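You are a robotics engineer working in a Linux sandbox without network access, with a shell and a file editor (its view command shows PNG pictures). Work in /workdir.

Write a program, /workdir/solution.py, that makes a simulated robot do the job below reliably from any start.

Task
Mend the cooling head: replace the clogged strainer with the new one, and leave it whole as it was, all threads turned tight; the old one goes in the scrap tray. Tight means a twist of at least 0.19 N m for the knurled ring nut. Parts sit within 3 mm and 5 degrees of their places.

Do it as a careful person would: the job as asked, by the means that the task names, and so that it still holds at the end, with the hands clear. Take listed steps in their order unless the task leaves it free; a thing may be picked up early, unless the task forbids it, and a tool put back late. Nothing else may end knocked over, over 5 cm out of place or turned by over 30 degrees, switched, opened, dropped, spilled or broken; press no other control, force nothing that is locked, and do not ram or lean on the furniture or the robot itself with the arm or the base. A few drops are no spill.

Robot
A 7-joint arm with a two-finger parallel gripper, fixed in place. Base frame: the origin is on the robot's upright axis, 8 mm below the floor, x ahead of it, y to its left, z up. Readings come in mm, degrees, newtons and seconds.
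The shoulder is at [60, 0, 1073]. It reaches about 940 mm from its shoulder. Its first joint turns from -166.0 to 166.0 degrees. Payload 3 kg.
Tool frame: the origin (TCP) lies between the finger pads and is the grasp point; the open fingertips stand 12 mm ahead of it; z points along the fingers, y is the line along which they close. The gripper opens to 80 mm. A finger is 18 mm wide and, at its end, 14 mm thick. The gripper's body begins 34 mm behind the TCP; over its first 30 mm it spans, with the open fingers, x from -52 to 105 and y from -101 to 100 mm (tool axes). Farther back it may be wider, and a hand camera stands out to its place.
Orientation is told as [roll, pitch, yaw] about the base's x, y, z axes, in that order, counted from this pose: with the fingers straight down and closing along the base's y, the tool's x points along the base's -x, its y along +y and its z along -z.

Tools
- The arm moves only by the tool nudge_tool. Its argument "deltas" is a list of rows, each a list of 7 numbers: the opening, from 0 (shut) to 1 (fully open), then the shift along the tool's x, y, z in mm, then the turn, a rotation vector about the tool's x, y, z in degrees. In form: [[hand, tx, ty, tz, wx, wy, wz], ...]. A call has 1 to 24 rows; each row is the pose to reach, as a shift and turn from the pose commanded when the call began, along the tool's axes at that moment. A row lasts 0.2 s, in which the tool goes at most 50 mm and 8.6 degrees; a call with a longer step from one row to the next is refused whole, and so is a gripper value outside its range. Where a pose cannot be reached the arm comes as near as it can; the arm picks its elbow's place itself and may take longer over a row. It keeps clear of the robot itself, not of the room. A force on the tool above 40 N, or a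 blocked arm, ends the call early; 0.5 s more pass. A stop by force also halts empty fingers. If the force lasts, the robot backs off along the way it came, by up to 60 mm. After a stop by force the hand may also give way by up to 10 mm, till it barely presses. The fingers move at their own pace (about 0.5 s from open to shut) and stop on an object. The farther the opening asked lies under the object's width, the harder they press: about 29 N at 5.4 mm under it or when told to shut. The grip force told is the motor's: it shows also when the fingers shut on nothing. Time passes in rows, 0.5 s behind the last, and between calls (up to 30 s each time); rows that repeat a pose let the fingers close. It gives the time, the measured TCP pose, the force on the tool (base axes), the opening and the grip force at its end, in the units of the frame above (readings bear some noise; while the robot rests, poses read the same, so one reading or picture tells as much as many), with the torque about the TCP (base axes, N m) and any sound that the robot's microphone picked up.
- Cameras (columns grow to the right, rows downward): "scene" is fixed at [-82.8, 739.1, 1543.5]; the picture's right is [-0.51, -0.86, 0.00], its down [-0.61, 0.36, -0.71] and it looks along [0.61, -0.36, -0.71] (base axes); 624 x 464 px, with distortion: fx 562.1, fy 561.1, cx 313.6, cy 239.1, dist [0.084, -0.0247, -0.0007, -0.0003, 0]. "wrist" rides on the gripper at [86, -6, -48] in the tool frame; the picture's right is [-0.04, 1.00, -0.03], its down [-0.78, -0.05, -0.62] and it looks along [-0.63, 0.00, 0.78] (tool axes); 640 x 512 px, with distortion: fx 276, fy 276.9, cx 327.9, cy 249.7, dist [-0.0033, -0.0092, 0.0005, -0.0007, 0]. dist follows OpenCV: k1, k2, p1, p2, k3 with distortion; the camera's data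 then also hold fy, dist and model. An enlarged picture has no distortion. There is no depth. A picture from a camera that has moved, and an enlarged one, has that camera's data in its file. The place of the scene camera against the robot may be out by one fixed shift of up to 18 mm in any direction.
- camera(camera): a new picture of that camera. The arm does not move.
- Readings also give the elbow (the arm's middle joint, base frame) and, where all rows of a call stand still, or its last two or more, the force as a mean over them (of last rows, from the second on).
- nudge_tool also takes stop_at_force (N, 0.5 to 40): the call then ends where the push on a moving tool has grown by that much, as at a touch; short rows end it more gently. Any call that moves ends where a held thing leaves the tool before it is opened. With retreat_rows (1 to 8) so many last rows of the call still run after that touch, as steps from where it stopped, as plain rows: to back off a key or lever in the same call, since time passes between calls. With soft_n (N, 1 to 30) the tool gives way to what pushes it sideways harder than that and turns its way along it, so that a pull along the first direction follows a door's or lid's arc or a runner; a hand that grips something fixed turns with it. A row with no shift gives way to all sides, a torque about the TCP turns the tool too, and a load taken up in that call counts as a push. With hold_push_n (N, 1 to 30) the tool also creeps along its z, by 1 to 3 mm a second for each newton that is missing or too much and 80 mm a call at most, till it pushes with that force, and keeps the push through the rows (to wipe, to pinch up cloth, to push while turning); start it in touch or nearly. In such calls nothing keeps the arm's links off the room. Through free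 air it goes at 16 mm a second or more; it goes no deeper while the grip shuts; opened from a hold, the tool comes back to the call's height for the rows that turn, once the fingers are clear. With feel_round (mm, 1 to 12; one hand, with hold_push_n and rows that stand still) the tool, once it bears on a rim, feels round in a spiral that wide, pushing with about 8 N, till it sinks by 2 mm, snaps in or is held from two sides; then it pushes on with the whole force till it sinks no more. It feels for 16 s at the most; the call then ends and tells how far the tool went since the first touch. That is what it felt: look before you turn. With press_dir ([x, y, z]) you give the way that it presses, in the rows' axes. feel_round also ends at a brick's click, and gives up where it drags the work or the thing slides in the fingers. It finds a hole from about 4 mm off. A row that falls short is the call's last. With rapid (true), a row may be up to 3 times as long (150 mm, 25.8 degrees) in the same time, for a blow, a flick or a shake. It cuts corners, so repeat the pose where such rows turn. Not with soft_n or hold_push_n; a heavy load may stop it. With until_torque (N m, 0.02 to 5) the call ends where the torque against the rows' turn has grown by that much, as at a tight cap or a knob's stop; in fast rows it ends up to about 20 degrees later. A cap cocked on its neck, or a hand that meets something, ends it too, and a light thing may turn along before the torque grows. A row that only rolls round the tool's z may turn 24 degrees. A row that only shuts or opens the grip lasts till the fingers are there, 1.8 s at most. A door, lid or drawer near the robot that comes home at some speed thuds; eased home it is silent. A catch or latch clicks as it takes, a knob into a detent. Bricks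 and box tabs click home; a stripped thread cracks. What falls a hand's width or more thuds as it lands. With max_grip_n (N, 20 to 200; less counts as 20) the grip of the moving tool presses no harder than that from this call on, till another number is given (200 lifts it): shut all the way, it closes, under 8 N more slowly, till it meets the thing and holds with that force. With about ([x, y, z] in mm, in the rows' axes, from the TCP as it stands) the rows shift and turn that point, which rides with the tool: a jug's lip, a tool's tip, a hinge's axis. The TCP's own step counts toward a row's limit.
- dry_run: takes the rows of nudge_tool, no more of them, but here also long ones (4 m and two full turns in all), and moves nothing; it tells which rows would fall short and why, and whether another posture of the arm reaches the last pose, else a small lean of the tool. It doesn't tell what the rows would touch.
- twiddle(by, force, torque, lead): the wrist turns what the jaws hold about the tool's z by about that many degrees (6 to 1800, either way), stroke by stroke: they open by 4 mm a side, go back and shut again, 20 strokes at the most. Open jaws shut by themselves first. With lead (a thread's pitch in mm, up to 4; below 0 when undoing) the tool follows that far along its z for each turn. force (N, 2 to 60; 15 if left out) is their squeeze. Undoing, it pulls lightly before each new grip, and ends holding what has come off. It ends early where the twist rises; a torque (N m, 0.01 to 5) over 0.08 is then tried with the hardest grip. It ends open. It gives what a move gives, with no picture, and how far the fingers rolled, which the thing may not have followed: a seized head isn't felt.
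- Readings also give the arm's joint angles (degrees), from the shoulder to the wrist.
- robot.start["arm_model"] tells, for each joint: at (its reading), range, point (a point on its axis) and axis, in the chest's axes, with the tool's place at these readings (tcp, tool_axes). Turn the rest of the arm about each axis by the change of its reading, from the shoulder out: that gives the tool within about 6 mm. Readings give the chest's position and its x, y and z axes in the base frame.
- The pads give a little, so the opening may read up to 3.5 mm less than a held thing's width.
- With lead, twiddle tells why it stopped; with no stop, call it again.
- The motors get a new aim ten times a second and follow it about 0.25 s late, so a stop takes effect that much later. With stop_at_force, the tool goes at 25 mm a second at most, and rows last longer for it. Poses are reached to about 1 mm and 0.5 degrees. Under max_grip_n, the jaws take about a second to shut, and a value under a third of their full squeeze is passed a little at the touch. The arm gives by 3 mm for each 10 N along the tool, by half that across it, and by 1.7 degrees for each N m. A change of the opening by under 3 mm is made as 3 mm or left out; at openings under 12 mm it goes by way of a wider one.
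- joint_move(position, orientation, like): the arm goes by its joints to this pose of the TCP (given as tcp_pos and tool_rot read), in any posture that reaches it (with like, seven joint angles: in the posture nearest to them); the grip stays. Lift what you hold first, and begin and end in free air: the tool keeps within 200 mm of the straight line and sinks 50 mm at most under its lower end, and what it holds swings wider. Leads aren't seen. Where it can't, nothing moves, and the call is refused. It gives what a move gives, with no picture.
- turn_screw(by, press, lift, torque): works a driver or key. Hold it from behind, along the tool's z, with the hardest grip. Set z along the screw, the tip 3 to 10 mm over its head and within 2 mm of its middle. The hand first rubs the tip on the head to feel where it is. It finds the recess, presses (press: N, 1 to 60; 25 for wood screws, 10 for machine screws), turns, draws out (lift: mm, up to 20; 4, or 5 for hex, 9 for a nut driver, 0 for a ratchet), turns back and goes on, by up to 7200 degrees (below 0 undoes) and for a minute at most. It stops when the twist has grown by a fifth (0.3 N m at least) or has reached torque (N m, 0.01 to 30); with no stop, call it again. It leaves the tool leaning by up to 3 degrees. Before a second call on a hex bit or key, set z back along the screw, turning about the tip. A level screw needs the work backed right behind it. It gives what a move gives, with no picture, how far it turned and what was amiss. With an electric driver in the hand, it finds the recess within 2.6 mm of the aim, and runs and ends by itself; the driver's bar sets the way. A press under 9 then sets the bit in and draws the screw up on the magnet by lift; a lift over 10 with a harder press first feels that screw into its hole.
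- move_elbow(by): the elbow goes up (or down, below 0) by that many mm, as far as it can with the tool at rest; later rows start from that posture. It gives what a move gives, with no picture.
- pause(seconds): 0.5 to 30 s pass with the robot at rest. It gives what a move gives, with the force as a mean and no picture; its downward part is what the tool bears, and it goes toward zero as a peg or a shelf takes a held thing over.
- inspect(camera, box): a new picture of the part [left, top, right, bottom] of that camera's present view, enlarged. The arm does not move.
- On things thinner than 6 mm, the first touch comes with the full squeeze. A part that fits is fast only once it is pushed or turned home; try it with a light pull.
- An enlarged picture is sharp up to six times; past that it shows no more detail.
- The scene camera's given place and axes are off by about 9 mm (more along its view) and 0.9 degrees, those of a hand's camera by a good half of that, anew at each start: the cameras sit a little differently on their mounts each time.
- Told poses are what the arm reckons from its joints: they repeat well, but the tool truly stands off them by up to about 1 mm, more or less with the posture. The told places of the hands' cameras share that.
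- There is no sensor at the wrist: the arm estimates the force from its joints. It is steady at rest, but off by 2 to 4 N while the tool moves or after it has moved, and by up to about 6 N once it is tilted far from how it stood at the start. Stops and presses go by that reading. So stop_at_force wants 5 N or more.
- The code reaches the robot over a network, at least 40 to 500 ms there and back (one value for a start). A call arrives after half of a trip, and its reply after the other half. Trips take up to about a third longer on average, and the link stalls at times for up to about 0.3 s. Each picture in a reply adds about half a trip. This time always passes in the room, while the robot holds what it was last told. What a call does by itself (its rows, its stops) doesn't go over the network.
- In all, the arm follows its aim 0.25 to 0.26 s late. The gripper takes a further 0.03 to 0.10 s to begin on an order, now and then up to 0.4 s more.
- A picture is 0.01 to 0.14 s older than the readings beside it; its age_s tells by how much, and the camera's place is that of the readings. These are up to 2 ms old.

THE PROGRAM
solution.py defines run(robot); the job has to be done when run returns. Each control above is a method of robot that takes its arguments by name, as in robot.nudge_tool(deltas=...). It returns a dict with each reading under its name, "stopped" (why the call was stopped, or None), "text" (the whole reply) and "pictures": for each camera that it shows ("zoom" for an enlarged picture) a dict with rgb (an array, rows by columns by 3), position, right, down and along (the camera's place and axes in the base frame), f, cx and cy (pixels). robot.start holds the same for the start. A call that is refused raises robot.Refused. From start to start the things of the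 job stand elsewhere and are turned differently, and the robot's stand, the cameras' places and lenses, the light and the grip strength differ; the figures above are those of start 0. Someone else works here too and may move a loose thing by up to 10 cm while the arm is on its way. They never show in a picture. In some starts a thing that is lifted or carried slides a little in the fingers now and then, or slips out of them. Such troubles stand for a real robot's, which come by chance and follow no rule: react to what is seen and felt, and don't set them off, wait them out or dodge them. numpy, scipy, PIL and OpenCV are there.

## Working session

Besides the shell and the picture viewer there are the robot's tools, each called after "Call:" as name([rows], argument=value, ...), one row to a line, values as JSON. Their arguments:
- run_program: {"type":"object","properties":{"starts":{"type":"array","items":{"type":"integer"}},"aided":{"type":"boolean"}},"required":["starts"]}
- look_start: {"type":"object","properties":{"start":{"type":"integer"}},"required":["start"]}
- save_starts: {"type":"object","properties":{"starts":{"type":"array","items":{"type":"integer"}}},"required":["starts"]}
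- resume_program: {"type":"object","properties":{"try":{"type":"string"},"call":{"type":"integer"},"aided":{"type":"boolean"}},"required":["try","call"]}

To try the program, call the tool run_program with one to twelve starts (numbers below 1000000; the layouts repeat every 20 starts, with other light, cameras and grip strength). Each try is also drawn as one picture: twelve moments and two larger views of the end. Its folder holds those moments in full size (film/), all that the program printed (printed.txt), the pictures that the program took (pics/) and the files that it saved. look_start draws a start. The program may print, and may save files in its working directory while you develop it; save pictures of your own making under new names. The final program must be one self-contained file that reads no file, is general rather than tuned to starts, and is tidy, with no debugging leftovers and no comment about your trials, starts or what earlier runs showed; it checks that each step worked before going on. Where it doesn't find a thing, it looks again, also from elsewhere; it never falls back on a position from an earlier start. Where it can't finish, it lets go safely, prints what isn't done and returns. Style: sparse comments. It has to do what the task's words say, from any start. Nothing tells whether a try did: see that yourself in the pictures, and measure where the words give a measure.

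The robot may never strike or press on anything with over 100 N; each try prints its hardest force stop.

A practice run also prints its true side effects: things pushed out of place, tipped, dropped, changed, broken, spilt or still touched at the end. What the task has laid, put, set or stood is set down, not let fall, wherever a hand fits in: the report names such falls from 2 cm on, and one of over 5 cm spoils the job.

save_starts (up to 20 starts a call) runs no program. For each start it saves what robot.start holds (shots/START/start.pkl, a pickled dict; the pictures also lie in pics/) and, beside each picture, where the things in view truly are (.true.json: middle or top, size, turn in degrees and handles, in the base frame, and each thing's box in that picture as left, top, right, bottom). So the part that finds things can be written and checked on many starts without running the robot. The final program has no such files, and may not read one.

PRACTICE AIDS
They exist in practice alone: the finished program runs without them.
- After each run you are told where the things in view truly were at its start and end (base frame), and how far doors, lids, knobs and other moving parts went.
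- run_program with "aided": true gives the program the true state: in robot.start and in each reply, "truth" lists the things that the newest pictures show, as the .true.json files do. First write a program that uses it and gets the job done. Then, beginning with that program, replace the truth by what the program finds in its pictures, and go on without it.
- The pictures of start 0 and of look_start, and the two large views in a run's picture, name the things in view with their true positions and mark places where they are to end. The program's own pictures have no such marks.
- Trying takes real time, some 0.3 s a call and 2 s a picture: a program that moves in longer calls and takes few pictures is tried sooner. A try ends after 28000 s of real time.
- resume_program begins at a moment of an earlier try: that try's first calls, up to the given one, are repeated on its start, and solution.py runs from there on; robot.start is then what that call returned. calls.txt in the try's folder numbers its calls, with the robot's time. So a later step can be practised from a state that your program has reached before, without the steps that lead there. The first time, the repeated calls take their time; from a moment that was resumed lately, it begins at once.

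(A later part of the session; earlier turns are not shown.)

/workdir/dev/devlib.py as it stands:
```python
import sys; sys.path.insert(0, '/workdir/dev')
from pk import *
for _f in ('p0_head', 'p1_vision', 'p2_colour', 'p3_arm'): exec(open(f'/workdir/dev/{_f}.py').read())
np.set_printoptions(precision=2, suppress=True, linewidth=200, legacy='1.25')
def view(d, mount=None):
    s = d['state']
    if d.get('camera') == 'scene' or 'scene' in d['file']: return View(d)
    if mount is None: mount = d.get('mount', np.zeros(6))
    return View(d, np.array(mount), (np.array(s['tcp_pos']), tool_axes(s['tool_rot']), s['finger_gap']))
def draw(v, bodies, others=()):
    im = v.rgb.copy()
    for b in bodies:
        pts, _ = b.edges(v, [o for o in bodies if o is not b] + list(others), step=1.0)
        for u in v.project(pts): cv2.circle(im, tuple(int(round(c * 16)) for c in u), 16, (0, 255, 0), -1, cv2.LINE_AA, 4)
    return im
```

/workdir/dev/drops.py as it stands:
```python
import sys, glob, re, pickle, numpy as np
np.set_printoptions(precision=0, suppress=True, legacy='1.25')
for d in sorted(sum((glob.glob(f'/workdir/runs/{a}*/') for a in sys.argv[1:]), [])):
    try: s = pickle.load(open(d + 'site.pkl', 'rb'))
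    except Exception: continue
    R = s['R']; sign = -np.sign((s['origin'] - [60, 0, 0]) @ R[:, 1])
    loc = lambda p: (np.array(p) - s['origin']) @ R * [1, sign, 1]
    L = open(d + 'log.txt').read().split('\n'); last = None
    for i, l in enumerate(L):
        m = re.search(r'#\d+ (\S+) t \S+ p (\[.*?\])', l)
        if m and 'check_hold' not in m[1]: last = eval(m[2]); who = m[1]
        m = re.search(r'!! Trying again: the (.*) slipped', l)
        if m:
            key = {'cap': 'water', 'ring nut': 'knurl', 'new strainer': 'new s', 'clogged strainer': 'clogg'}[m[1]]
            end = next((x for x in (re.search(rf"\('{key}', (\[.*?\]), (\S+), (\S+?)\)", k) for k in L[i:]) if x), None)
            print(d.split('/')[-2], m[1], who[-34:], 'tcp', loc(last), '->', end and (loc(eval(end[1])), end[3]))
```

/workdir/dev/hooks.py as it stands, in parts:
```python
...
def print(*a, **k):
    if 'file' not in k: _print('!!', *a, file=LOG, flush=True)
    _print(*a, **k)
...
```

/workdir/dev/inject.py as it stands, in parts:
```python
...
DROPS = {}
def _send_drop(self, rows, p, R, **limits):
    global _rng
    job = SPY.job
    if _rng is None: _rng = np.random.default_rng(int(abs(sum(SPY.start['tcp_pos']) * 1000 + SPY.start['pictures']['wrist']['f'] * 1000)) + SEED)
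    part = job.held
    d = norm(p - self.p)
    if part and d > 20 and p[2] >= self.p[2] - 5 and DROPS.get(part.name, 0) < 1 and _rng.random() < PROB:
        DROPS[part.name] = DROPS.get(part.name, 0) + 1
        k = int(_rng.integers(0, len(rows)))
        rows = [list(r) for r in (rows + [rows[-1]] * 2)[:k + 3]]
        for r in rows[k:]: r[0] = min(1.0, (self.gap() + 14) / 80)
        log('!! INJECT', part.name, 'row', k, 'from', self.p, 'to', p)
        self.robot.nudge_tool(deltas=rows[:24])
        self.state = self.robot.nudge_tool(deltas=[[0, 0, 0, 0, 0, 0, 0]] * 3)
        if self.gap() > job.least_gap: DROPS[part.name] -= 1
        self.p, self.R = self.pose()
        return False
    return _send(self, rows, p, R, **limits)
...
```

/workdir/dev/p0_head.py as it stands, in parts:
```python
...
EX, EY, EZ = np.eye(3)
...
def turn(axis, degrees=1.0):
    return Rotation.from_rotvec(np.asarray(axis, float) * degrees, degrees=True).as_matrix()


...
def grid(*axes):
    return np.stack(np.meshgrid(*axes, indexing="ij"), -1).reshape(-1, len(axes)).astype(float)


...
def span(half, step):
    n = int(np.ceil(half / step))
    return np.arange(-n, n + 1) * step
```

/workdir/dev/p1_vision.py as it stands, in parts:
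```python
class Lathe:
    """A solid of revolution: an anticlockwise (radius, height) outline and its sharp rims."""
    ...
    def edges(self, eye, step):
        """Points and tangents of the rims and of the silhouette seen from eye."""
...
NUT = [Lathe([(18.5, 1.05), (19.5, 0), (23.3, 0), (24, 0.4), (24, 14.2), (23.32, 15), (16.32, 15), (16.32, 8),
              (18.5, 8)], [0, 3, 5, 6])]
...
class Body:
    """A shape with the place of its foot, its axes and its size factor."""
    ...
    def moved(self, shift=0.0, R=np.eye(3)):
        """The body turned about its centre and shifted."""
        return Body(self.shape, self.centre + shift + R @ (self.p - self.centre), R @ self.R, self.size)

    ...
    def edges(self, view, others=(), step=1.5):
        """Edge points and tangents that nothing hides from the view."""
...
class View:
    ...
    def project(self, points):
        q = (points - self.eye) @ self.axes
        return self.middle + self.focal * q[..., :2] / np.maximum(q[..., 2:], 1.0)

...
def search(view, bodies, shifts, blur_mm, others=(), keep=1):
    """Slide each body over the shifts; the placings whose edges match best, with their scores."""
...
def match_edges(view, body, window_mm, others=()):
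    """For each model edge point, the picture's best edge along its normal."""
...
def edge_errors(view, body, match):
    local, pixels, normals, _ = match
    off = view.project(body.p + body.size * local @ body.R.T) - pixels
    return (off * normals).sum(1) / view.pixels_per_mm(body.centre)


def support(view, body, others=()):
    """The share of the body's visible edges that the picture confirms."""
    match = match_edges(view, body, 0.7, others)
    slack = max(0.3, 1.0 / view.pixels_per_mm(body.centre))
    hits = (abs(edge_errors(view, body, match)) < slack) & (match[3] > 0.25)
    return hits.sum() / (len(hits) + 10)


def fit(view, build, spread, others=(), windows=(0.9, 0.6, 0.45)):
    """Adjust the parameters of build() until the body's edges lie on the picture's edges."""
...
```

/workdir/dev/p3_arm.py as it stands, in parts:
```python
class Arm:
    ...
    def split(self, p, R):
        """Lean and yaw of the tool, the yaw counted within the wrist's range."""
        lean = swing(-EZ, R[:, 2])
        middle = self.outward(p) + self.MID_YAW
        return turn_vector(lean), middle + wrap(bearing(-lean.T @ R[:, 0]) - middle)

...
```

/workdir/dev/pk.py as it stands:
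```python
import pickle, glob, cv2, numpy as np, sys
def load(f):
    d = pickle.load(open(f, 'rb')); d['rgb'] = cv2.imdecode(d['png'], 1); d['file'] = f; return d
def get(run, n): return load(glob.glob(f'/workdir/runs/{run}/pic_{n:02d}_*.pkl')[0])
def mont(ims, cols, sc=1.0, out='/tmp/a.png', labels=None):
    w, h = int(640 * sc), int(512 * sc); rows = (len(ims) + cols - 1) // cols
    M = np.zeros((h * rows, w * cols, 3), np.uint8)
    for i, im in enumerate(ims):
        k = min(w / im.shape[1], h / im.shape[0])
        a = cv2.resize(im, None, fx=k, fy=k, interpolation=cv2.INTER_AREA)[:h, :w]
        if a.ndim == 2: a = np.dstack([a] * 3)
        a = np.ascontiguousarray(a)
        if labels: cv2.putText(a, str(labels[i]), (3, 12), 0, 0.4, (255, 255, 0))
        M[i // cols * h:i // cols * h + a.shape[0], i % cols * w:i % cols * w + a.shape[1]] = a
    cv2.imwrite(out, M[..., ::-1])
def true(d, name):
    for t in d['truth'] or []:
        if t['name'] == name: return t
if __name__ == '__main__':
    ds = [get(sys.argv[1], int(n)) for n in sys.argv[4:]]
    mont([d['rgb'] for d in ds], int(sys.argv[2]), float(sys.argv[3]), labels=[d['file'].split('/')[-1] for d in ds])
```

Call:
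run_program(starts=[1,6,12,19,0,2,4,5], aided=true)

```text
start 1: the program ran to its end; ended at 231 s after 151 calls; force stops 0; side effects: none; picture: runs/015_start1/film.png
truly, at the start (base frame, mm): new strainer middle [596.0, 221.0, 733.0], turned 13.0 degrees; water cap middle [597.0, 340.0, 814.0], turned -46.0 degrees; knurled ring nut middle [597.0, 340.0, 794.0], turned -46.0 degrees; scrap tray top [785.0, 145.0, 721.0], turned -60.0 degrees
truly, at the end (base frame, mm): new strainer middle [596.0, 221.0, 733.0], turned 13.0 degrees; water cap middle [647.0, 152.0, 751.0], turned -46.0 degrees; knurled ring nut middle [677.0, 250.0, 725.0], turned 89.0 degrees; scrap tray top [785.0, 145.0, 721.0], turned -60.0 degrees; brown mailer tuck flap middle [702.0, 474.0, 718.0], turned to -0.0 degrees (shut 90.0, open 0.0)
truly, parts that move: brown mailer tuck flap turns from 90 (shut) to 0 (open) degrees: -0 at the start, -0 to -0 on the way, -0 at the end; brown mailer lid turns from 90 (shut) to 0 (open) degrees: -0 at the start, -0 to -0 on the way, -0 at the end; brown mailer left lid wing turns from 90 (shut) to 0 (open) degrees: 0 at the start, 0 to 0 on the way, 0 at the end; brown mailer right lid wing turns from 90 (shut) to 0 (open) degrees: 0 at the start, 0 to 0 on the way, 0 at the end; brown mailer back wall turns from 90 (shut) to 0 (open) degrees: -0 at the start, -0 to -0 on the way, -0 at the end; brown mailer left back ear turns from 90 (shut) to 0 (open) degrees: 0 at the start, 0 to 0 on the way, 0 at the end; brown mailer right back ear turns from 90 (shut) to 0 (open) degrees: 0 at the start, 0 to 0 on the way, 0 at the end; brown mailer left outer wall turns from 90 (shut) to 0 (open) degrees: -0 at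 the start, -0 to -0 on the way, -0 at the end
Trying again: the cap slipped out of the fingers.
Stopped: the clogged strainer was not found. Not done: put the clogged strainer in the tray; fit the new strainer; refit the cap and tighten the ring nut.

start 6: the program ran to its end; ended at 799 s after 448 calls; force stops 0; side effects: none; picture: runs/015_start6/film.png
truly, at the start (base frame, mm): new strainer middle [531.0, 419.0, 732.0], turned 152.0 degrees; water cap middle [524.0, 539.0, 812.0], turned -39.0 degrees; knurled ring nut middle [524.0, 539.0, 792.0], turned -39.0 degrees; scrap tray top [690.0, 346.0, 721.0], turned 144.0 degrees
truly, at the end (base frame, mm): water cap middle [525.0, 539.0, 812.0], turned -39.0 degrees; knurled ring nut middle [524.0, 539.0, 792.0], turned 27.0 degrees; clogged strainer middle [687.0, 343.0, 736.0], turned -113.0 degrees; scrap tray top [690.0, 347.0, 721.0], turned 144.0 degrees; scrap tray middle [690.0, 347.0, 731.0], turned 144.0 degrees
truly, parts that move: brown mailer tuck flap turns from 90 (shut) to 0 (open) degrees: -0 at the start, -0 to -0 on the way, -0 at the end; brown mailer left lid wing turns from 90 (shut) to 0 (open) degrees: 0 at the start, 0 to 0 on the way, 0 at the end; brown mailer lid turns from 90 (shut) to 0 (open) degrees: -0 at the start, -0 to -0 on the way, -0 at the end; brown mailer left back ear turns from 90 (shut) to 0 (open) degrees: 0 at the start, 0 to 0 on the way, 0 at the end; brown mailer right lid wing turns from 90 (shut) to 0 (open) degrees: 0 at the start, 0 to 0 on the way, 0 at the end; brown mailer back wall turns from 90 (shut) to 0 (open) degrees: -0 at the start, -0 to -0 on the way, -0 at the end; brown mailer right back ear turns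 from 90 (shut) to 0 (open) degrees: 0 at the start, 0 to 0 on the way, 0 at the end; brown mailer left wall top turns from 90 (shut) to 0 (open) degrees: 0 at the start, 0 to 0 on the way, 0 at the end
Trying again: the ring nut slipped out of the fingers.
Trying again: the clogged strainer slipped out of the fingers.
Trying again: the new strainer slipped out of the fingers.
Trying again: the cap slipped out of the fingers.
Trying again: the cap slipped out of the fingers.
Done: the new strainer is in, the head is closed and tight, the old strainer is in the tray.

start 12: the program ran to its end; ended at 415 s after 335 calls; force stops 0; side effects: none; picture: runs/015_start12/film.png
truly, at the start (base frame, mm): new strainer middle [620.0, -363.0, 736.0], turned 93.0 degrees; water cap middle [617.0, -216.0, 819.0], turned -99.0 degrees; knurled ring nut middle [617.0, -216.0, 799.0], turned -99.0 degrees; scrap tray top [502.0, -412.0, 724.0], turned -19.0 degrees
truly, at the end (base frame, mm): new strainer middle [563.0, -41.0, 731.0], turned 51.0 degrees; water cap middle [528.0, -126.0, 743.0], turned -99.0 degrees; knurled ring nut middle [507.0, -266.0, 728.0], turned -144.0 degrees; clogged strainer middle [501.0, -406.0, 735.0], turned 157.0 degrees; scrap tray top [502.0, -412.0, 724.0], turned -19.0 degrees; scrap tray middle [502.0, -412.0, 733.0], turned -19.0 degrees; brown mailer tuck flap middle [738.0, -259.0, 721.0], turned to -0.0 degrees (shut 90.0, open 0.0)
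truly, parts that move: brown mailer tuck flap turns from 90 (shut) to 0 (open) degrees: -0 at the start, -0 to -0 on the way, -0 at the end; brown mailer lid turns from 90 (shut) to 0 (open) degrees: -0 at the start, -0 to -0 on the way, -0 at the end; brown mailer right lid wing turns from 90 (shut) to 0 (open) degrees: 0 at the start, 0 to 0 on the way, 0 at the end; brown mailer left lid wing turns from 90 (shut) to 0 (open) degrees: 0 at the start, 0 to 0 on the way, 0 at the end; brown mailer back wall turns from 90 (shut) to 0 (open) degrees: -0 at the start, -0 to -0 on the way, -0 at the end; brown mailer right back ear turns from 90 (shut) to 0 (open) degrees: 0 at the start, 0 to 0 on the way, 0 at the end; brown mailer left back ear turns from 90 (shut) to 0 (open) degrees: 0 at the start, 0 to 0 on the way, 0 at the end; brown mailer right outer wall turns from 90 (shut) to 0 (open) degrees: -0 at the start, -0 to -0 on the way, -0 at the end
Trying again: the clogged strainer slipped out of the fingers.
Trying again: the new strainer slipped out of the fingers.
Trying again: the place meant for the new strainer is no longer free.
Trying again: the place meant for the new strainer is no longer free.
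Trying again: the place meant for the new strainer is no longer free.
Trying again: the place meant for the new strainer is no longer free.
Trying again: the arm was stopped on its way.
Trying again: the place meant for the new strainer is no longer free.
Trying again: the place meant for the new strainer is no longer free.
Stopped: there is no room to put the new strainer down. Not done: fit the new strainer; refit the cap and tighten the ring nut.

start 19: the program ran to its end; ended at 1640 s after 392 calls; force stops 0; side effects: none; picture: runs/015_start19/film.png
truly, at the start (base frame, mm): new strainer middle [819.0, -46.0, 739.0], turned 128.0 degrees; water cap middle [710.0, 147.0, 817.0], turned -60.0 degrees; knurled ring nut middle [710.0, 147.0, 798.0], turned -60.0 degrees; scrap tray top [716.0, 3.0, 728.0], turned 24.0 degrees
truly, at the end (base frame, mm): new strainer middle [819.0, -46.0, 739.0], turned 128.0 degrees; water cap middle [515.0, 321.0, 740.0], turned 79.0 degrees; knurled ring nut middle [600.0, 136.0, 732.0], turned -94.0 degrees; clogged strainer middle [710.0, 147.0, 799.0], turned -60.0 degrees; scrap tray top [716.0, 3.0, 728.0], turned 24.0 degrees; scrap tray middle [716.0, 3.0, 738.0], turned 24.0 degrees; brown mailer tuck flap middle [811.0, 216.0, 726.0], turned to -0.0 degrees (shut 90.0, open 0.0)
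truly, parts that move: brown mailer tuck flap turns from 90 (shut) to 0 (open) degrees: -0 at the start, -0 to -0 on the way, -0 at the end; brown mailer lid turns from 90 (shut) to 0 (open) degrees: -0 at the start, -0 to -0 on the way, -0 at the end; brown mailer left lid wing turns from 90 (shut) to 0 (open) degrees: 0 at the start, 0 to 0 on the way, 0 at the end; brown mailer right lid wing turns from 90 (shut) to 0 (open) degrees: 0 at the start, 0 to 0 on the way, 0 at the end; brown mailer back wall turns from 90 (shut) to 0 (open) degrees: -0 at the start, -0 to -0 on the way, -0 at the end; brown mailer left back ear turns from 90 (shut) to 0 (open) degrees: 0 at the start, 0 to 0 on the way, 0 at the end; brown mailer right back ear turns from 90 (shut) to 0 (open) degrees: 0 at the start, 0 to 0 on the way, 0 at the end; brown mailer left outer wall turns from 90 (shut) to 0 (open) degrees: -0 at the start, -0 to -0 on the way, -0 at the end
Trying again: the cap slipped out of the fingers.
Stopped: the cap could not be made out. Not done: take the cap off; put the clogged strainer in the tray; fit the new strainer; refit the cap and tighten the ring nut.

start 0: the program ran to its end; ended at 901 s after 375 calls; force stops 0; side effects: ts nut was dropped, not set down; picture: runs/015_start0/film.png
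truly, at the start (base frame, mm): new strainer middle [743.0, 298.0, 743.0], turned 171.0 degrees; water cap middle [651.0, 318.0, 821.0], turned -57.0 degrees; knurled ring nut middle [651.0, 318.0, 801.0], turned -57.0 degrees; scrap tray top [685.0, 175.0, 732.0], turned -121.0 degrees
truly, at the end (base frame, mm): new strainer middle [743.0, 298.0, 743.0], turned 171.0 degrees; water cap middle [652.0, 318.0, 821.0], turned -56.0 degrees; knurled ring nut middle [575.0, 293.0, 735.0], turned -135.0 degrees; scrap tray top [685.0, 175.0, 732.0], turned -121.0 degrees; scrap tray middle [685.0, 175.0, 741.0], turned -121.0 degrees; brown mailer tuck flap middle [821.0, 394.0, 729.0], turned to -0.0 degrees (shut 90.0, open 0.0)
truly, parts that move: brown mailer tuck flap turns from 90 (shut) to 0 (open) degrees: -0 at the start, -0 to -0 on the way, -0 at the end; brown mailer right lid wing turns from 90 (shut) to 0 (open) degrees: 0 at the start, 0 to 0 on the way, 0 at the end; brown mailer lid turns from 90 (shut) to 0 (open) degrees: -0 at the start, -0 to -0 on the way, -0 at the end; brown mailer left lid wing turns from 90 (shut) to 0 (open) degrees: 0 at the start, 0 to 0 on the way, 0 at the end; brown mailer right back ear turns from 90 (shut) to 0 (open) degrees: 0 at the start, 0 to 0 on the way, 0 at the end; brown mailer back wall turns from 90 (shut) to 0 (open) degrees: -0 at the start, -0 to -0 on the way, -0 at the end; brown mailer left back ear turns from 90 (shut) to 0 (open) degrees: 0 at the start, 0 to 0 on the way, 0 at the end; brown mailer right outer wall turns from 90 (shut) to 0 (open) degrees: -0 at the start, -0 to -0 on the way, -0 at the end
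Trying again: the ring nut slipped out of the fingers.
Stopped: the ring nut could not be made out. Not done: take the ring nut off; take the cap off; put the clogged strainer in the tray; fit the new strainer; refit the cap and tighten the ring nut.

start 2: the program ran to its end; ended at 576 s after 319 calls; force stops 0; side effects: none; picture: runs/015_start2/film.png
truly, at the start (base frame, mm): new strainer middle [659.0, 473.0, 740.0], turned -103.0 degrees; water cap middle [514.0, 510.0, 820.0], turned -32.0 degrees; knurled ring nut middle [514.0, 510.0, 800.0], turned -32.0 degrees; scrap tray top [717.0, 380.0, 728.0], turned -40.0 degrees
truly, at the end (base frame, mm): water cap middle [514.0, 510.0, 820.0], turned -31.0 degrees; knurled ring nut middle [514.0, 510.0, 800.0], turned -56.0 degrees; clogged strainer middle [717.0, 381.0, 744.0], turned -43.0 degrees; scrap tray top [718.0, 381.0, 728.0], turned -40.0 degrees; brown mailer tuck flap middle [582.0, 641.0, 726.0], turned to -0.0 degrees (shut 90.0, open 0.0); scrap tray middle [718.0, 381.0, 738.0], turned -40.0 degrees
truly, parts that move: brown mailer tuck flap turns from 90 (shut) to 0 (open) degrees: -0 at the start, -0 to -0 on the way, -0 at the end; brown mailer lid turns from 90 (shut) to 0 (open) degrees: -0 at the start, -0 to -0 on the way, -0 at the end; brown mailer left lid wing turns from 90 (shut) to 0 (open) degrees: 0 at the start, 0 to 0 on the way, 0 at the end; brown mailer right lid wing turns from 90 (shut) to 0 (open) degrees: 0 at the start, 0 to 0 on the way, 0 at the end; brown mailer back wall turns from 90 (shut) to 0 (open) degrees: -0 at the start, -0 to -0 on the way, -0 at the end; brown mailer left back ear turns from 90 (shut) to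 0 (open) degrees: 0 at the start, 0 to 0 on the way, 0 at the end; brown mailer right back ear turns from 90 (shut) to 0 (open) degrees: 0 at the start, 0 to 0 on the way, 0 at the end; brown mailer right outer wall turns from 90 (shut) to 0 (open) degrees: -0 at the start, -0 to -0 on the way, -0 at the end
Trying again: the ring nut slipped out of the fingers.
Done: the new strainer is in, the head is closed and tight, the old strainer is in the tray.

start 4: the program ran to its end; ended at 646 s after 362 calls; force stops 0; side effects: none; picture: runs/015_start4/film.png
truly, at the start (base frame, mm): new strainer middle [602.0, 389.0, 738.0], turned 78.0 degrees; water cap middle [481.0, 425.0, 820.0], turned -41.0 degrees; knurled ring nut middle [481.0, 425.0, 800.0], turned -41.0 degrees; scrap tray top [659.0, 232.0, 727.0], turned -58.0 degrees
truly, at the end (base frame, mm): water cap middle [481.0, 425.0, 820.0], turned -41.0 degrees; knurled ring nut middle [481.0, 425.0, 800.0], turned -139.0 degrees; clogged strainer middle [657.0, 231.0, 738.0], turned -55.0 degrees; scrap tray top [660.0, 232.0, 727.0], turned -58.0 degrees; brown mailer tuck flap middle [598.0, 513.0, 724.0], turned to -0.0 degrees (shut 90.0, open 0.0); scrap tray middle [660.0, 232.0, 736.0], turned -58.0 degrees
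truly, parts that move: brown mailer tuck flap turns from 90 (shut) to 0 (open) degrees: -0 at the start, -0 to -0 on the way, -0 at the end; brown mailer lid turns from 90 (shut) to 0 (open) degrees: -0 at the start, -0 to -0 on the way, -0 at the end; brown mailer right lid wing turns from 90 (shut) to 0 (open) degrees: 0 at the start, 0 to 0 on the way, 0 at the end; brown mailer left lid wing turns from 90 (shut) to 0 (open) degrees: 0 at the start, 0 to 0 on the way, 0 at the end; brown mailer back wall turns from 90 (shut) to 0 (open) degrees: -0 at the start, -0 to -0 on the way, -0 at the end; brown mailer right back ear turns from 90 (shut) to 0 (open) degrees: 0 at the start, 0 to 0 on the way, 0 at the end; brown mailer left back ear turns from 90 (shut) to 0 (open) degrees: 0 at the start, 0 to 0 on the way, 0 at the end; brown mailer right outer wall turns from 90 (shut) to 0 (open) degrees: -0 at the start, -0 to -0 on the way, -0 at the end
Trying again: the ring nut slipped out of the fingers.
Trying again: the cap slipped out of the fingers.
Trying again: the place meant for the cap is no longer free.
Trying again: the clogged strainer slipped out of the fingers.
Trying again: the new strainer slipped out of the fingers.
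Done: the new strainer is in, the head is closed and tight, the old strainer is in the tray.

start 5: the program ran to its end; ended at 331 s after 245 calls; force stops 0; side effects: ts strainer was dropped, not set down; picture: runs/015_start5/film.png
truly, at the start (base frame, mm): new strainer middle [244.0, 766.0, 745.0], turned 152.0 degrees; water cap middle [165.0, 699.0, 826.0], turned 0.0 degrees; knurled ring nut middle [165.0, 699.0, 806.0], turned 0.0 degrees; scrap tray top [320.0, 646.0, 733.0], turned 154.0 degrees
truly, at the end (base frame, mm): new strainer middle [188.0, 779.0, 741.0], turned -77.0 degrees; water cap middle [75.0, 600.0, 752.0], turned 6.0 degrees; knurled ring nut middle [165.0, 599.0, 737.0], turned -44.0 degrees; clogged strainer middle [321.0, 645.0, 749.0], turned -29.0 degrees; scrap tray top [320.0, 646.0, 733.0], turned 154.0 degrees; scrap tray middle [320.0, 646.0, 743.0], turned 154.0 degrees; brown mailer tuck flap middle [220.0, 834.0, 731.0], turned to -0.0 degrees (shut 90.0, open 0.0); brown mailer right lid wing middle [106.0, 880.0, 731.0], turned to 0.0 degrees (shut 90.0, open 0.0)
truly, parts that move: brown mailer tuck flap turns from 90 (shut) to 0 (open) degrees: -0 at the start, -0 to -0 on the way, -0 at the end; brown mailer right lid wing turns from 90 (shut) to 0 (open) degrees: 0 at the start, 0 to 0 on the way, 0 at the end; brown mailer lid turns from 90 (shut) to 0 (open) degrees: -0 at the start, -0 to -0 on the way, -0 at the end; brown mailer left lid wing turns from 90 (shut) to 0 (open) degrees: 0 at the start, 0 to 0 on the way, 0 at the end; brown mailer right back ear turns from 90 (shut) to 0 (open) degrees: 0 at the start, 0 to 0 on the way, 0 at the end; brown mailer back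 wall turns from 90 (shut) to 0 (open) degrees: -0 at the start, -0 to -0 on the way, -0 at the end; brown mailer left back ear turns from 90 (shut) to 0 (open) degrees: 0 at the start, 0 to 0 on the way, 0 at the end; brown mailer right outer wall turns from 90 (shut) to 0 (open) degrees: -0 at the start, -0 to -0 on the way, 0 at the end
Trying again: the arm was stopped on its way.
Trying again: the cap slipped out of the fingers.
Trying again: the place meant for the cap is no longer free.
Trying again: the new strainer slipped out of the fingers.
Stopped: the hand cannot get at the new strainer. Not done: fit the new strainer; refit the cap and tighten the ring nut.
```

```bash
cd /workdir; python3 dev/drops.py 015 | sed 's/_send_drop//; s/array//; s/015_start//; s/bring\///'; for s in 1; do echo == $s; W=190 dev/lg 015_start$s '^> (match|choose|off)| pic |!!' | grep -A30 INJECT | sed -E 's/\(new s[^)]*\) //'; done
```

```text
0 ring nut park/travel/ tcp [  5.  67. 160.] -> (([-20.,  77.,   7.]), '180')
1 cap pick/ tcp [ -1.   1. 125.] -> (([ 1., -2., 98.]), '0')
12 clogged strainer scrap/travel/ tcp [176.  70. 146.] -> (([112., -17.,  11.]), '90')
12 new strainer mount/travel/ tcp [146. -25. 123.] -> (([122., -46.,  11.]), '90')
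19 cap park/travel/ tcp [-217.   93.  150.] -> (([-249.,   79.,   16.]), '96')
2 ring nut pick/ tcp [95. 96. 43.] -> (([96., 94.,  8.]), '0')
4 ring nut pick/ tcp [ -0.   0. 150.] -> (([ 0., -0., 81.]), '0')
4 cap pick/ tcp [ -0.   0. 124.] -> (([ 0., -0., 97.]), '0')
4 clogged strainer scrap/travel/ tcp [205.  23. 143.] -> (([71., 14., 11.]), '90')
4 new strainer pick/ tcp [115. -52.  54.] -> (([115., -53.,  15.]), '0')
5 cap park/travel/ tcp [-200.   98.  150.] -> (([ 2., -1., 97.]), '0')
5 new strainer mount/travel/ tcp [  0.  -1. 121.] -> (([ 24., -80.,  12.]), '90')
6 ring nut pick/ tcp [ -0.  -0. 123.] -> (([-2.,  1., 78.]), '0')
6 clogged strainer scrap/travel/ tcp [ 96.  19. 131.] -> (([43., 10., 22.]), '0')
6 new strainer mount/travel/ tcp [  0.   0. 119.] -> (([ 49., 145.,  14.]), '0')
6 cap mount/travel/ tcp [-46. 101. 135.] -> (([-37., 112.,  21.]), '0')
6 cap mount/travel/ tcp [-37. 112. 136.] -> (([-39., 123.,  21.]), '0')
== 1
!! INJECT cap row 3 from [595.04 339.75 818.47] to [595.04 339.75 841.05]
!! Trying again: the cap slipped out of the fingers.
> choose [596.23 340.19 818.6 ] [ 0. 0. 44.2] (0.0s)
 #107 pic 24 locate/look_at/zoom [(water [598 341 814] -46 0) (knurl [677 250 725] 89 0)]
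> match_level 0.86 <[596.83 340.69 813.94] bot 791.5 tilt 0.0 yaw 134.4> (0.3s)
> off_head False (0.0s)
 #112 pic 25 look_in_hand/zoom [(water [597 341 836] -46 0) (knurl [677 250 725] 89 0) (clogg [598 340 814] -46 0)]
> match_held 0.85 <[596.55 340.68 835.81] bot 813.3 tilt 0.3 yaw 134.5> (0.3s)
> choose [646.18 150.14 743.97] [ 0. 0.4 44.2] (0.3s)
 #116 pic 26 park/look [(water [647 151 862] -46 0) (knurl [677 250 725] 89 0) (clogg [648 149 840] -46 0)]
> choose [647.07 150.57 758.67] [ 0. 0. 44.2] (0.0s)
 #124 pic 27 locate/look_at/zoom [(water [647 152 751] -46 0) (knurl [677 250 725] 89 0) (clogg [648 151 733] -46 0)]
> match_level 0.51 <[644.87 150.78 754.01] bot 731.6 tilt 0.0 yaw 146.5> (0.3s)
> match_part 0.83 <[646.24 152.31 750.39] bot 727.9 tilt 0.1 yaw 134.4> (0.3s)
> off_head True (0.0s)
> choose [596.12 340.3 807.97] [ 0. 0. 44.2] (0.0s)
 #129 pic 28 locate/look_at/zoom [(water [647 152 751] -46 0) (knurl [677 250 725] 89 0) (clogg [648 151 733] -46 0)]
> match_level 0.39 <[585.98 330.39 794.41] bot 778.8 tilt 0.0 yaw 124.5> (0.1s)
> match_part 0.44 <[590.79 334.99 784.64] bot 768.9 tilt 0.6 yaw 137.7> (1.1s)
> match_part 0.47 <[590.62 334.67 785.07] bot 769.3 tilt 0.4 yaw 4.6> (1.1s)
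> match_part 0.47 <[581.95 336.29 800.4 ] bot 787.1 tilt 98.1 yaw 137.8> (1.6s)
> match_part 0.53 <[583.07 337.46 799.21] bot 785.2 tilt 78.6 yaw 137.0> (4.6s)
 #133 pic 29 locate/seek/overviews/look [(water [647 152 751] -46 0) (knurl [677 250 725] 89 0)]
 #136 pic 30 locate/seek/overviews/look [(water [647 152 751] -46 0) (knurl [677 250 725] 89 0)]
 #139 pic 31 locate/seek/overviews/look [(water [647 152 751] -46 0) (knurl [677 250 725] 89 0)]
 #142 pic 32 locate/seek/overviews/look [(water [647 152 751] -46 0) (knurl [677 250 725] 89 0)]
 #145 pic 33 locate/seek/overviews/look [(water [647 152 751] -46 0) (knurl [677 250 725] 89 0)]
 #148 pic 34 locate/seek/overviews/look [(water [647 152 751] -46 0) (knurl [677 250 725] 89 0) (clogg [648 151 733] -46 0)]
!! Stopped: the clogged strainer was not found. Not done: put the clogged strainer in the tray; fit the new strainer; refit the cap and tighten the ring nut.
```

```bash
cd /workdir; for s in 19 0; do echo == $s; W=190 dev/lg 015_start$s '^> (match_.* 0\.[6-9]|choose|off)| pic .*(look_at|overv)|!!' | grep -A16 INJECT | sed -E 's/\(new s[^)]*\) //; s/\(clogg[^)]*\)//'; done
```

```text
== 19
!! INJECT cap row 11 from [709.81 146.84 859.23] to [520.06 287.03 873.94]
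!! Trying again: the cap slipped out of the fingers.
 #116 pic 25 locate/seek/overviews/look [(water [515 321 740] 79 96) (knurl [600 136 732] -94 0) ]
> match_part 0.25 <[682.81 311.97 692.15] bot 668.5 tilt 7.6 yaw 136.0> (2.4s)
> match_part 0.26 <[668.46 535.23 751.77] bot 727.6 tilt 9.6 yaw 40.6> (1.8s)
> match_part 0.23 <[701.51 485.05 747.58] bot 723.8 tilt 8.1 yaw 36.7> (1.8s)
> match_part 0.19 <[822.84 -49.67 741.06] bot 717.1 tilt 8.8 yaw 35.2> (1.6s)
> match_part 0.29 <[808.54 -40.48 727.69] bot 704.6 tilt 5.6 yaw 138.7> (1.8s)
> match_part 0.28 <[673.21 304.82 696.43] bot 679.0 tilt 91.1 yaw 24.3> (15.5s)
> match_part 0.50 <[665.43 543.54 749.44] bot 734.5 tilt 99.1 yaw 57.4> (4.9s)
> match_part 0.38 <[703.63 486.88 763.92] bot 748.1 tilt 95.5 yaw 42.5> (6.1s)
> match_part 0.24 <[772.64 -13.82 745.67] bot 730.5 tilt 101.6 yaw 49.7> (4.2s)
> match_part 0.25 <[782.06 -13.93 739.61] bot 724.3 tilt 103.0 yaw 59.9> (5.0s)
> match_part 0.51 <[563.7 253.32 808.82] bot 782.7 tilt 59.5 yaw 41.9> (44.5s)
> match_part 0.68 <[634.31 509.49 781.7 ] bot 753.9 tilt 44.5 yaw 68.9> (12.9s)
> choose None (0.8s)
> choose [629.93 508.37 831.32] [ 0. -25. 14.4] (0.4s)
== 0
!! INJECT ring nut row 1 from [650.37 318.01 888.29] to [570.33 257.9 888.29]
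!! Trying again: the ring nut slipped out of the fingers.
 #88 pic 21 locate/seek/overviews/look [(water [652 318 821] -56 0) (knurl [575 293 735] -135 180)]
> match_part 0.41 <[569.05 287.75 753.8 ] bot 746.1 tilt 179.2 yaw 179.5> (1.2s)
> match_part 0.12 <[600.94 75.39 734.21] bot 724.3 tilt 173.7 yaw 179.6> (1.0s)
> match_part 0.14 <[406.91 380.79 732.07] bot 724.5 tilt 179.7 yaw 179.1> (1.1s)
> match_part 0.45 <[570.71 288.51 750.39] bot 732.4 tilt 29.9 yaw -140.4> (7.3s)
> match_part 0.38 <[619.18 73.03 731.65] bot 707.7 tilt 89.1 yaw -127.3> (3.1s)
> match_part 0.50 <[408.88 397.61 732.08] bot 708.3 tilt 90.0 yaw 70.3> (3.3s)
> match_part 0.35 <[575.93 294.5 724.59] bot 702.2 tilt 48.1 yaw -127.6> (14.8s)
> match_part 0.59 <[609.82 84.36 729.05] bot 704.4 tilt 79.9 yaw 38.5> (6.3s)
> match_part 0.57 <[410.86 380.2 756.61] bot 731.9 tilt 80.0 yaw 40.5> (6.4s)
 #94 pic 25 locate/seek/overviews/look [(water [652 318 821] -56 0) (knurl [575 293 735] -135 180)]
> match_part 0.68 <[574.56 291.4 739.49] bot 732.3 tilt 0.4 yaw 6.1> (1.6s)
> choose [573.94 291.09 745.51] [ -0. -10. 33.2] (0.1s)
 #102 pic 27 locate/look_at/zoom [(water [652 318 821] -56 0) (knurl [575 293 735] -135 180)]
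> match_level 0.63 <[574.67 293.59 735.36] bot 728.3 tilt 0.0 yaw 6.2> (0.2s)
```

```bash
cd /workdir/dev; python3 - <<'E'
from devlib import *
ims=[];L=[]
for r,n in (('015_start19',25),('015_start0',22),('015_start0',27),('015_start1',27)):
    ims.append(get(r,n)['rgb']); L.append(f'{r} {n}')
mont(ims,2,1,labels=L)
E
```

```text
(no output)
```

View /tmp/a.png

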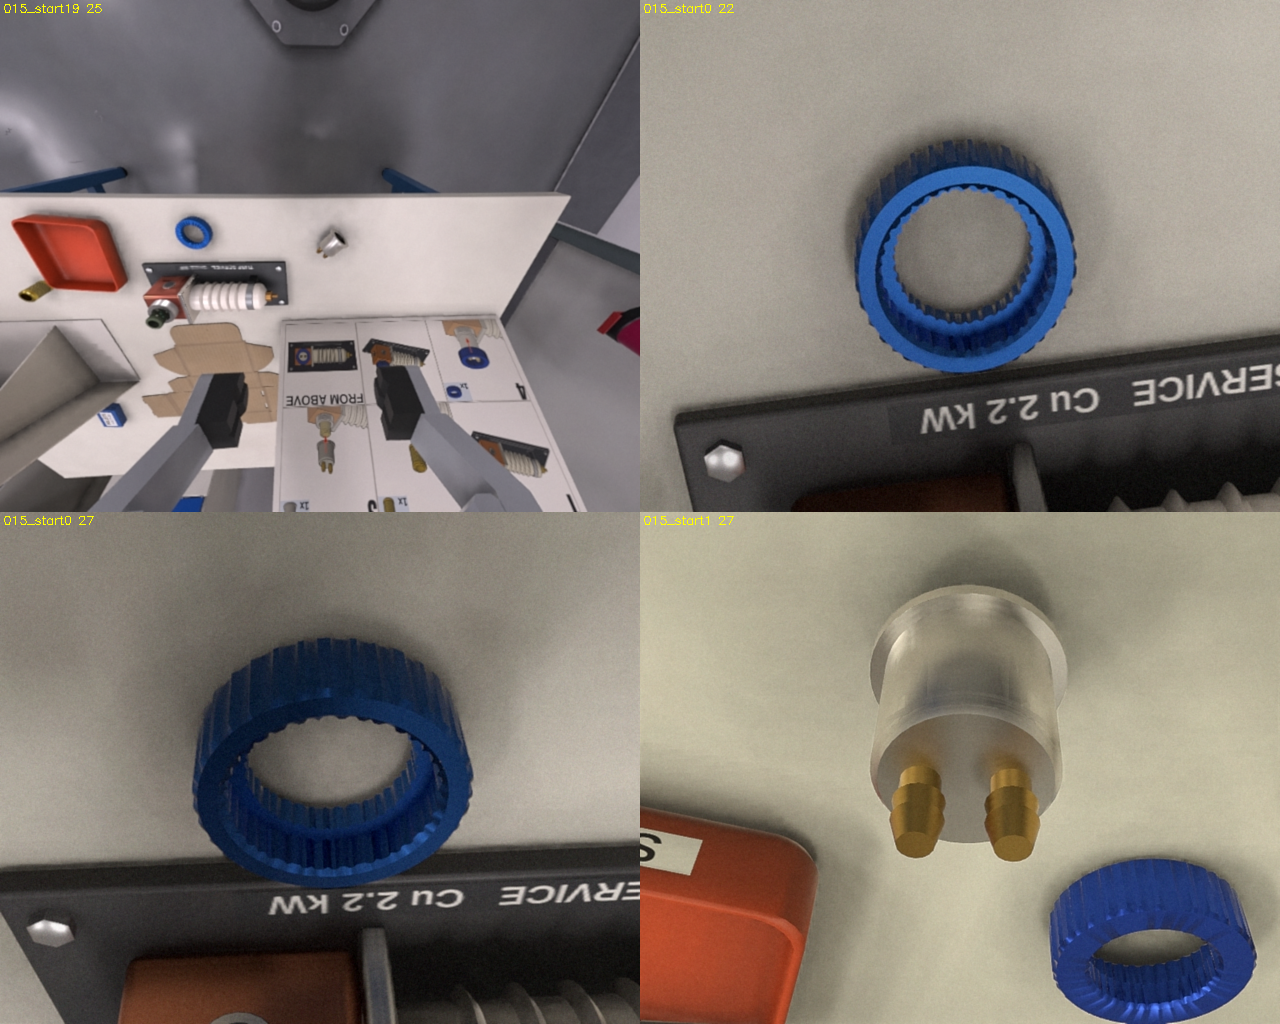

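```bash
cd /workdir/dev; cat > /tmp/nut.py <<'E'
from devlib import *
s=pickle.load(open('/workdir/runs/015_start0/site.pkl','rb'))
def nut(bore,lip,rims=[0,2,4,5,6]): return [Lathe([(bore,0),(23.3,0),(24,0.4),(24,14.2),(23.32,15),(16.32,15),(16.32,lip),(bore,lip)],rims)]
ims=[]
for n in (22,26,27):
    d=get('015_start0',n); v=view(d)
    g=Body(NUT,[574.7,293.5,s['bench']+15*s['size']],turn(EX,180),s['size'])
    res=[]
    for bore in (18.8,19.1,19.4,19.7):
        for lip in (9.5,10,10.5,11,11.5,12):
            b=Body(nut(bore,lip),g.p,g.R,g.size)
            b=search(v,[b],grid(span(3,.5),span(3,.5),span(2,2)),0.3)[0][1]
            b=fit(v,lambda x:b.moved(x[:3]),[3,3,3]); m=match_edges(v,b,0.7)
            res.append((round(support(v,b),2),round(float(np.mean(np.minimum(abs(edge_errors(v,b,m)),.5))),3),bore,lip,b))
    res.sort(key=lambda r:r[1]); print(n,[r[:4] for r in res[:5]],res[0][4].centre)
    ims.append(draw(v,[res[0][4]]))
mont(ims,3,0.85)
E
PYTHONPATH=. python3 /tmp/nut.py
```

```text
Traceback (most recent call last):
  File "/tmp/nut.py", line 1, in <module>
    from devlib import *
  File "/workdir/dev/devlib.py", line 2, in <module>
    from pk import *
  File "/workdir/dev/pk.py", line 1, in <module>
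    import pickle, glob, cv2, numpy as np, sys
ModuleNotFoundError: No module named 'cv2'
```

View /tmp/a.png

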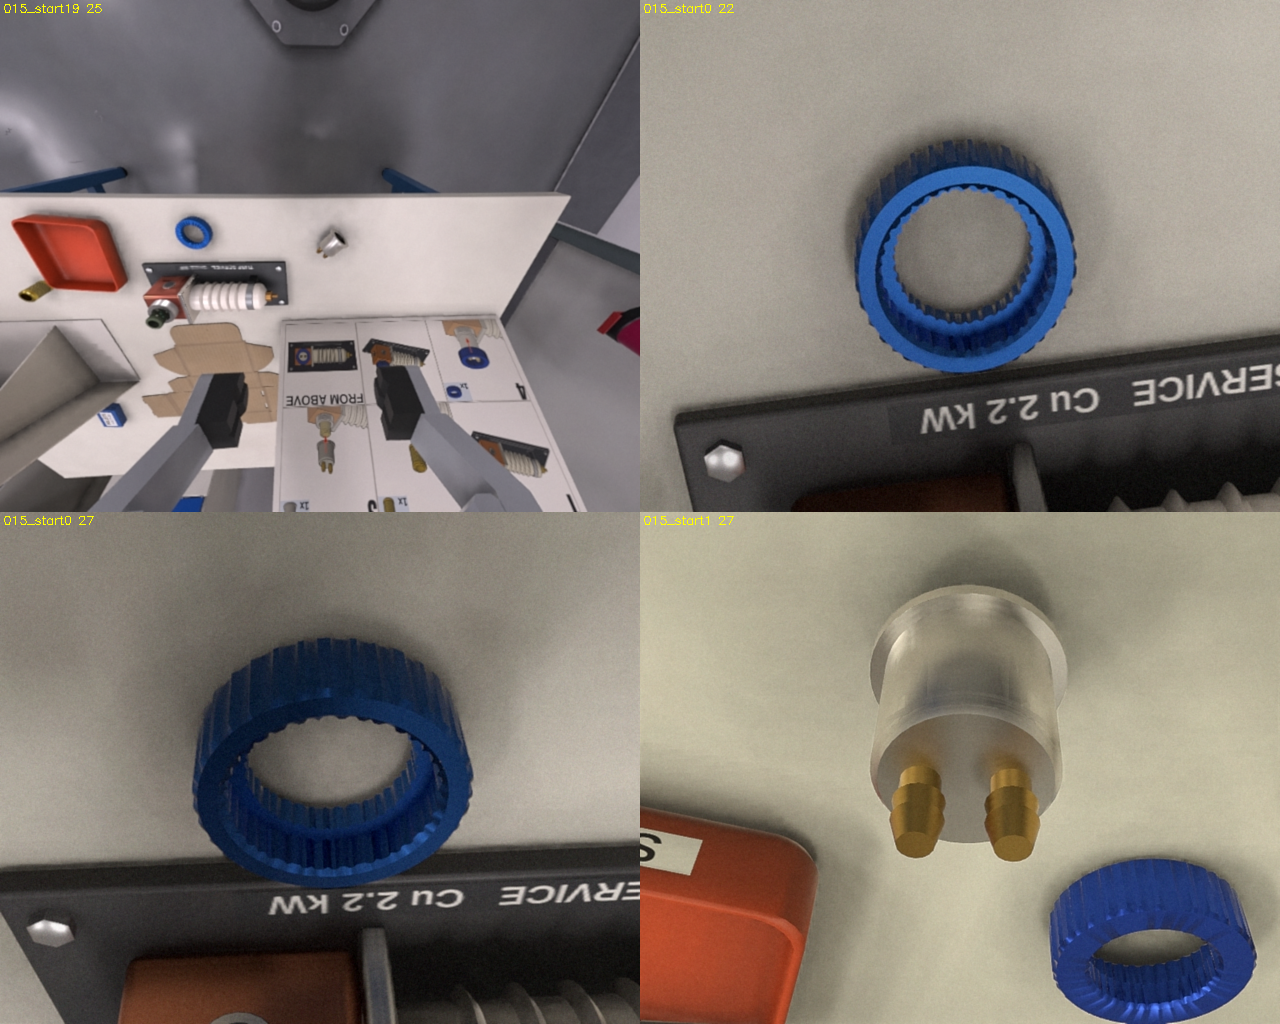

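```bash
cd /workdir/dev; mv /tmp/nut.py t_nut.py; sed -i 's/for lip in (9.5,10,10.5,11,11.5,12)/for lip in (7.5,8,8.5,9,9.5,10,11,12)/' t_nut.py; python3 t_nut.py
```

```text
22 [(0.58, 0.234, 19.7, 11), (0.55, 0.248, 19.1, 11), (0.56, 0.252, 19.7, 12), (0.54, 0.254, 19.7, 10), (0.51, 0.271, 19.4, 12)] [574.97 292.24 736.55]
26 [(0.56, 0.242, 19.1, 12), (0.56, 0.249, 19.7, 7.5), (0.57, 0.255, 19.7, 8), (0.55, 0.26, 19.7, 8.5), (0.54, 0.264, 19.7, 9)] [576.89 293.32 726.02]
27 [(0.68, 0.206, 19.7, 10), (0.67, 0.208, 19.7, 9.5), (0.67, 0.21, 19.7, 7.5), (0.65, 0.212, 19.7, 8), (0.66, 0.214, 19.7, 9)] [576.52 294.99 733.61]
```

```bash
cd /workdir/dev; cat > t_nut.py <<'E'
from devlib import *
s=pickle.load(open('/workdir/runs/015_start0/site.pkl','rb'))
def nut(bore,lip,rims=[0,2,4,5,6,7]): return [Lathe([(bore,0),(23.3,0),(24,0.4),(24,14.2),(23.32,15),(16.32,15),(16.32,lip),(bore,lip)],rims)]
ims=[]
for n in (22,27):
    d=get('015_start0',n); v=view(d)
    b=Body(nut(20,10),[575.3,293.5,s['bench']+15*s['size']],turn(EX,180),s['size'])
    b=fit(v,lambda x:b.moved([*x[:2],0]),[3,3]); print(b.centre, support(v,b))
    c=v.project(b.centre); k=2.2
    im=cv2.warpAffine(np.clip(v.rgb*1.5,0,255).astype(np.uint8),np.array([[k,0,320-k*c[0]],[0,k,320-k*c[1]]]),(640,640),flags=cv2.INTER_CUBIC)
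    ims.append(im.copy())
    for u in v.project(b.edges(v,step=2.5)[0]): cv2.circle(im,tuple(map(int,np.round(320+k*(u-c)))),1,(255,255,0),-1)
    ims.append(im)
cv2.imwrite('/tmp/a.png',np.vstack([np.hstack(ims[:2]),np.hstack(ims[2:])])[...,::-1])
E
python3 t_nut.py
```

```text
[575.17 293.66 735.57] 0.32831325301204817
[574.52 293.24 735.57] 0.6422018348623854
```

View /tmp/a.png

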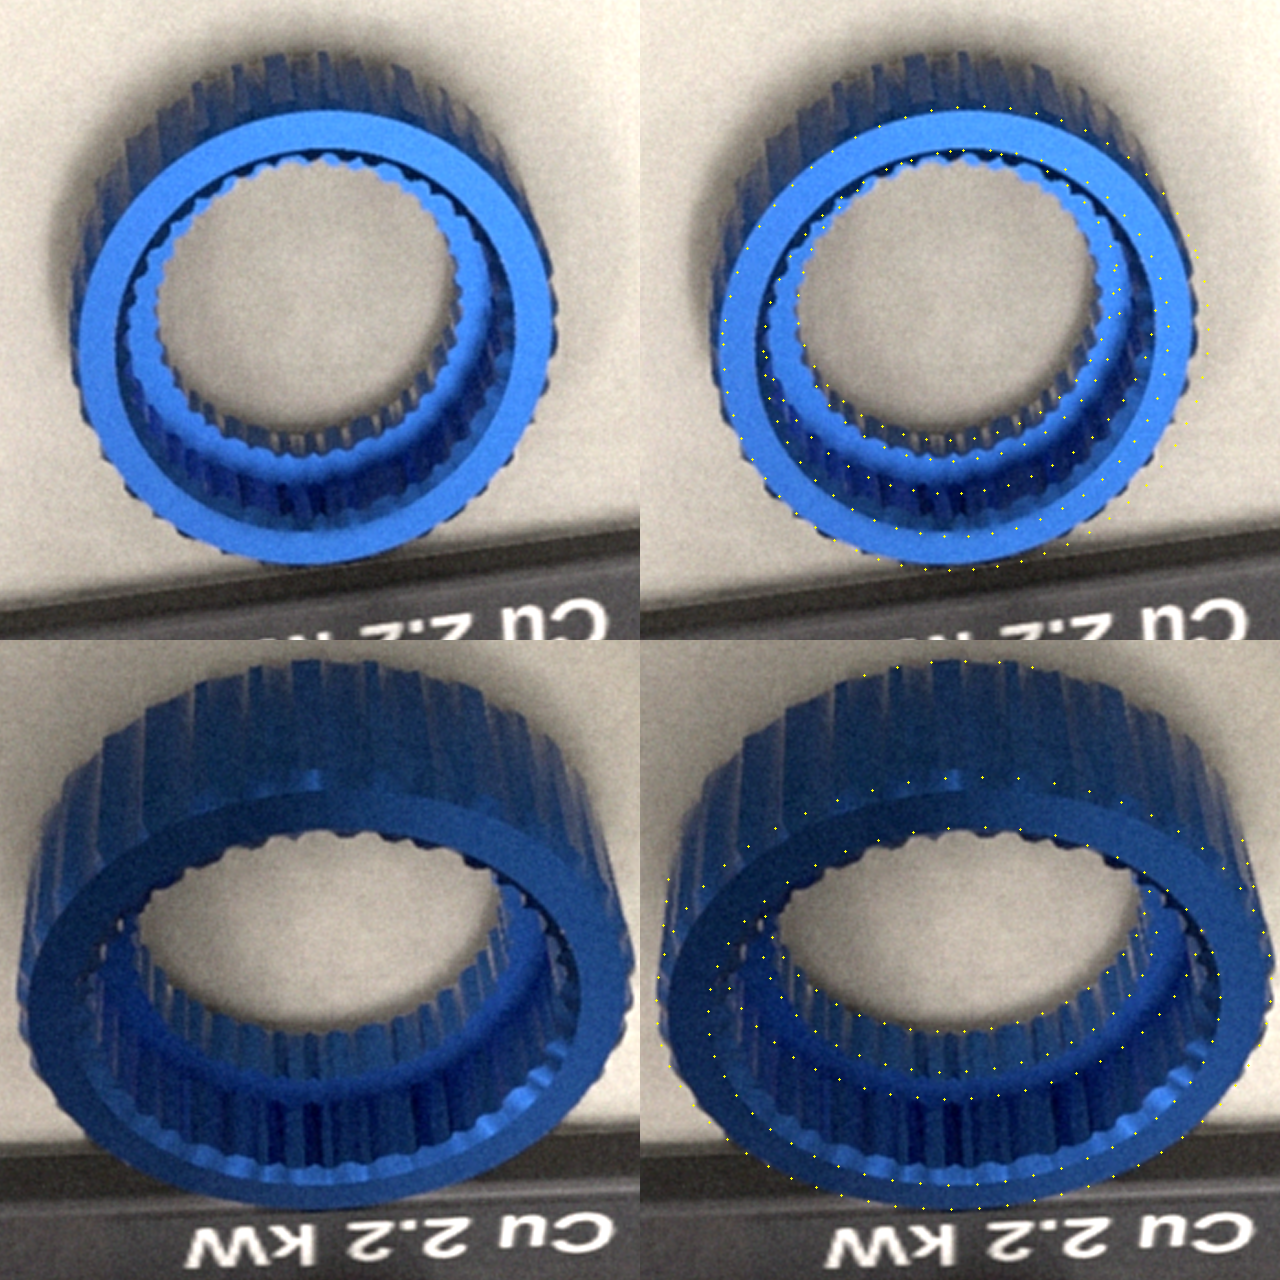

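```bash
cd /workdir/dev; cat > t_nut.py <<'E'
from devlib import *
s=pickle.load(open('/workdir/runs/015_start0/site.pkl','rb'))
def nut(x,rims=[0,1,2,3,5,6,7]): return [Lathe([(x[0],x[1]),(x[2],0),(x[3],0),(24,x[4]),(24,14.2),(23.32,15),(16.32,15),(16.32,x[5]),(x[0],x[5])],rims)]
ns=[int(f.split('pic_')[1].split('_')[0]) for f in glob.glob('/workdir/runs/015_start0/pic_*inspect.pkl') if 'look_at' in pickle.load(open(f,'rb'))['who']]
ns=[22,26]+sorted(n for n in ns if n>22)[:1]
vs=[view(get('015_start0',n)) for n in ns]
def score(x,rims=[0,1,2,3,5,6,7]):
    out=[]
    for v in vs:
        b=Body(nut(x,rims),[575,293.5,s['bench']+15*s['size']],turn(EX,180),s['size'])
        b=search(v,[b],grid(span(2,.4),span(2,.4),[0]),0.25)[0][1]
        b=fit(v,lambda x:b.moved([*x[:2],0]),[3,3]); out.append(support(v,b))
    return np.array(out)
x=np.array([18.5,1.05,19.5,23.0,0.4,10]); print(score(x))
for it in range(2):
  for i in (3,2,5,0,4):
    c=[(score(x+d*np.eye(6)[i]).mean(),d) for d in np.array([-.4,-.2,0,.2,.4])*(2 if i>3 else 1)]; x[i]+=max(c)[1]
  print(x,score(x))
for rims in ([0,1,2,3,5,6],[1,2,3,5,6],[0,1,2,5,6],[1,2,5,6],[1,2,5,6,7]): print(rims,score(x,rims))
E
python3 t_nut.py
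```

```text
[0.52 0.5  0.58]
[18.5   1.05 19.9  23.4   1.2  10.8 ] [0.74 0.66 0.77]
[18.5   1.05 19.9  23.4   2.   11.2 ] [0.73 0.7  0.75]
[0, 1, 2, 3, 5, 6] [0.75 0.78 0.79]
[1, 2, 3, 5, 6] [0.76 0.81 0.79]
[0, 1, 2, 5, 6] [0.79 0.79 0.84]
[1, 2, 5, 6] [0.82 0.83 0.86]
[1, 2, 5, 6, 7] [0.78 0.69 0.79]
```

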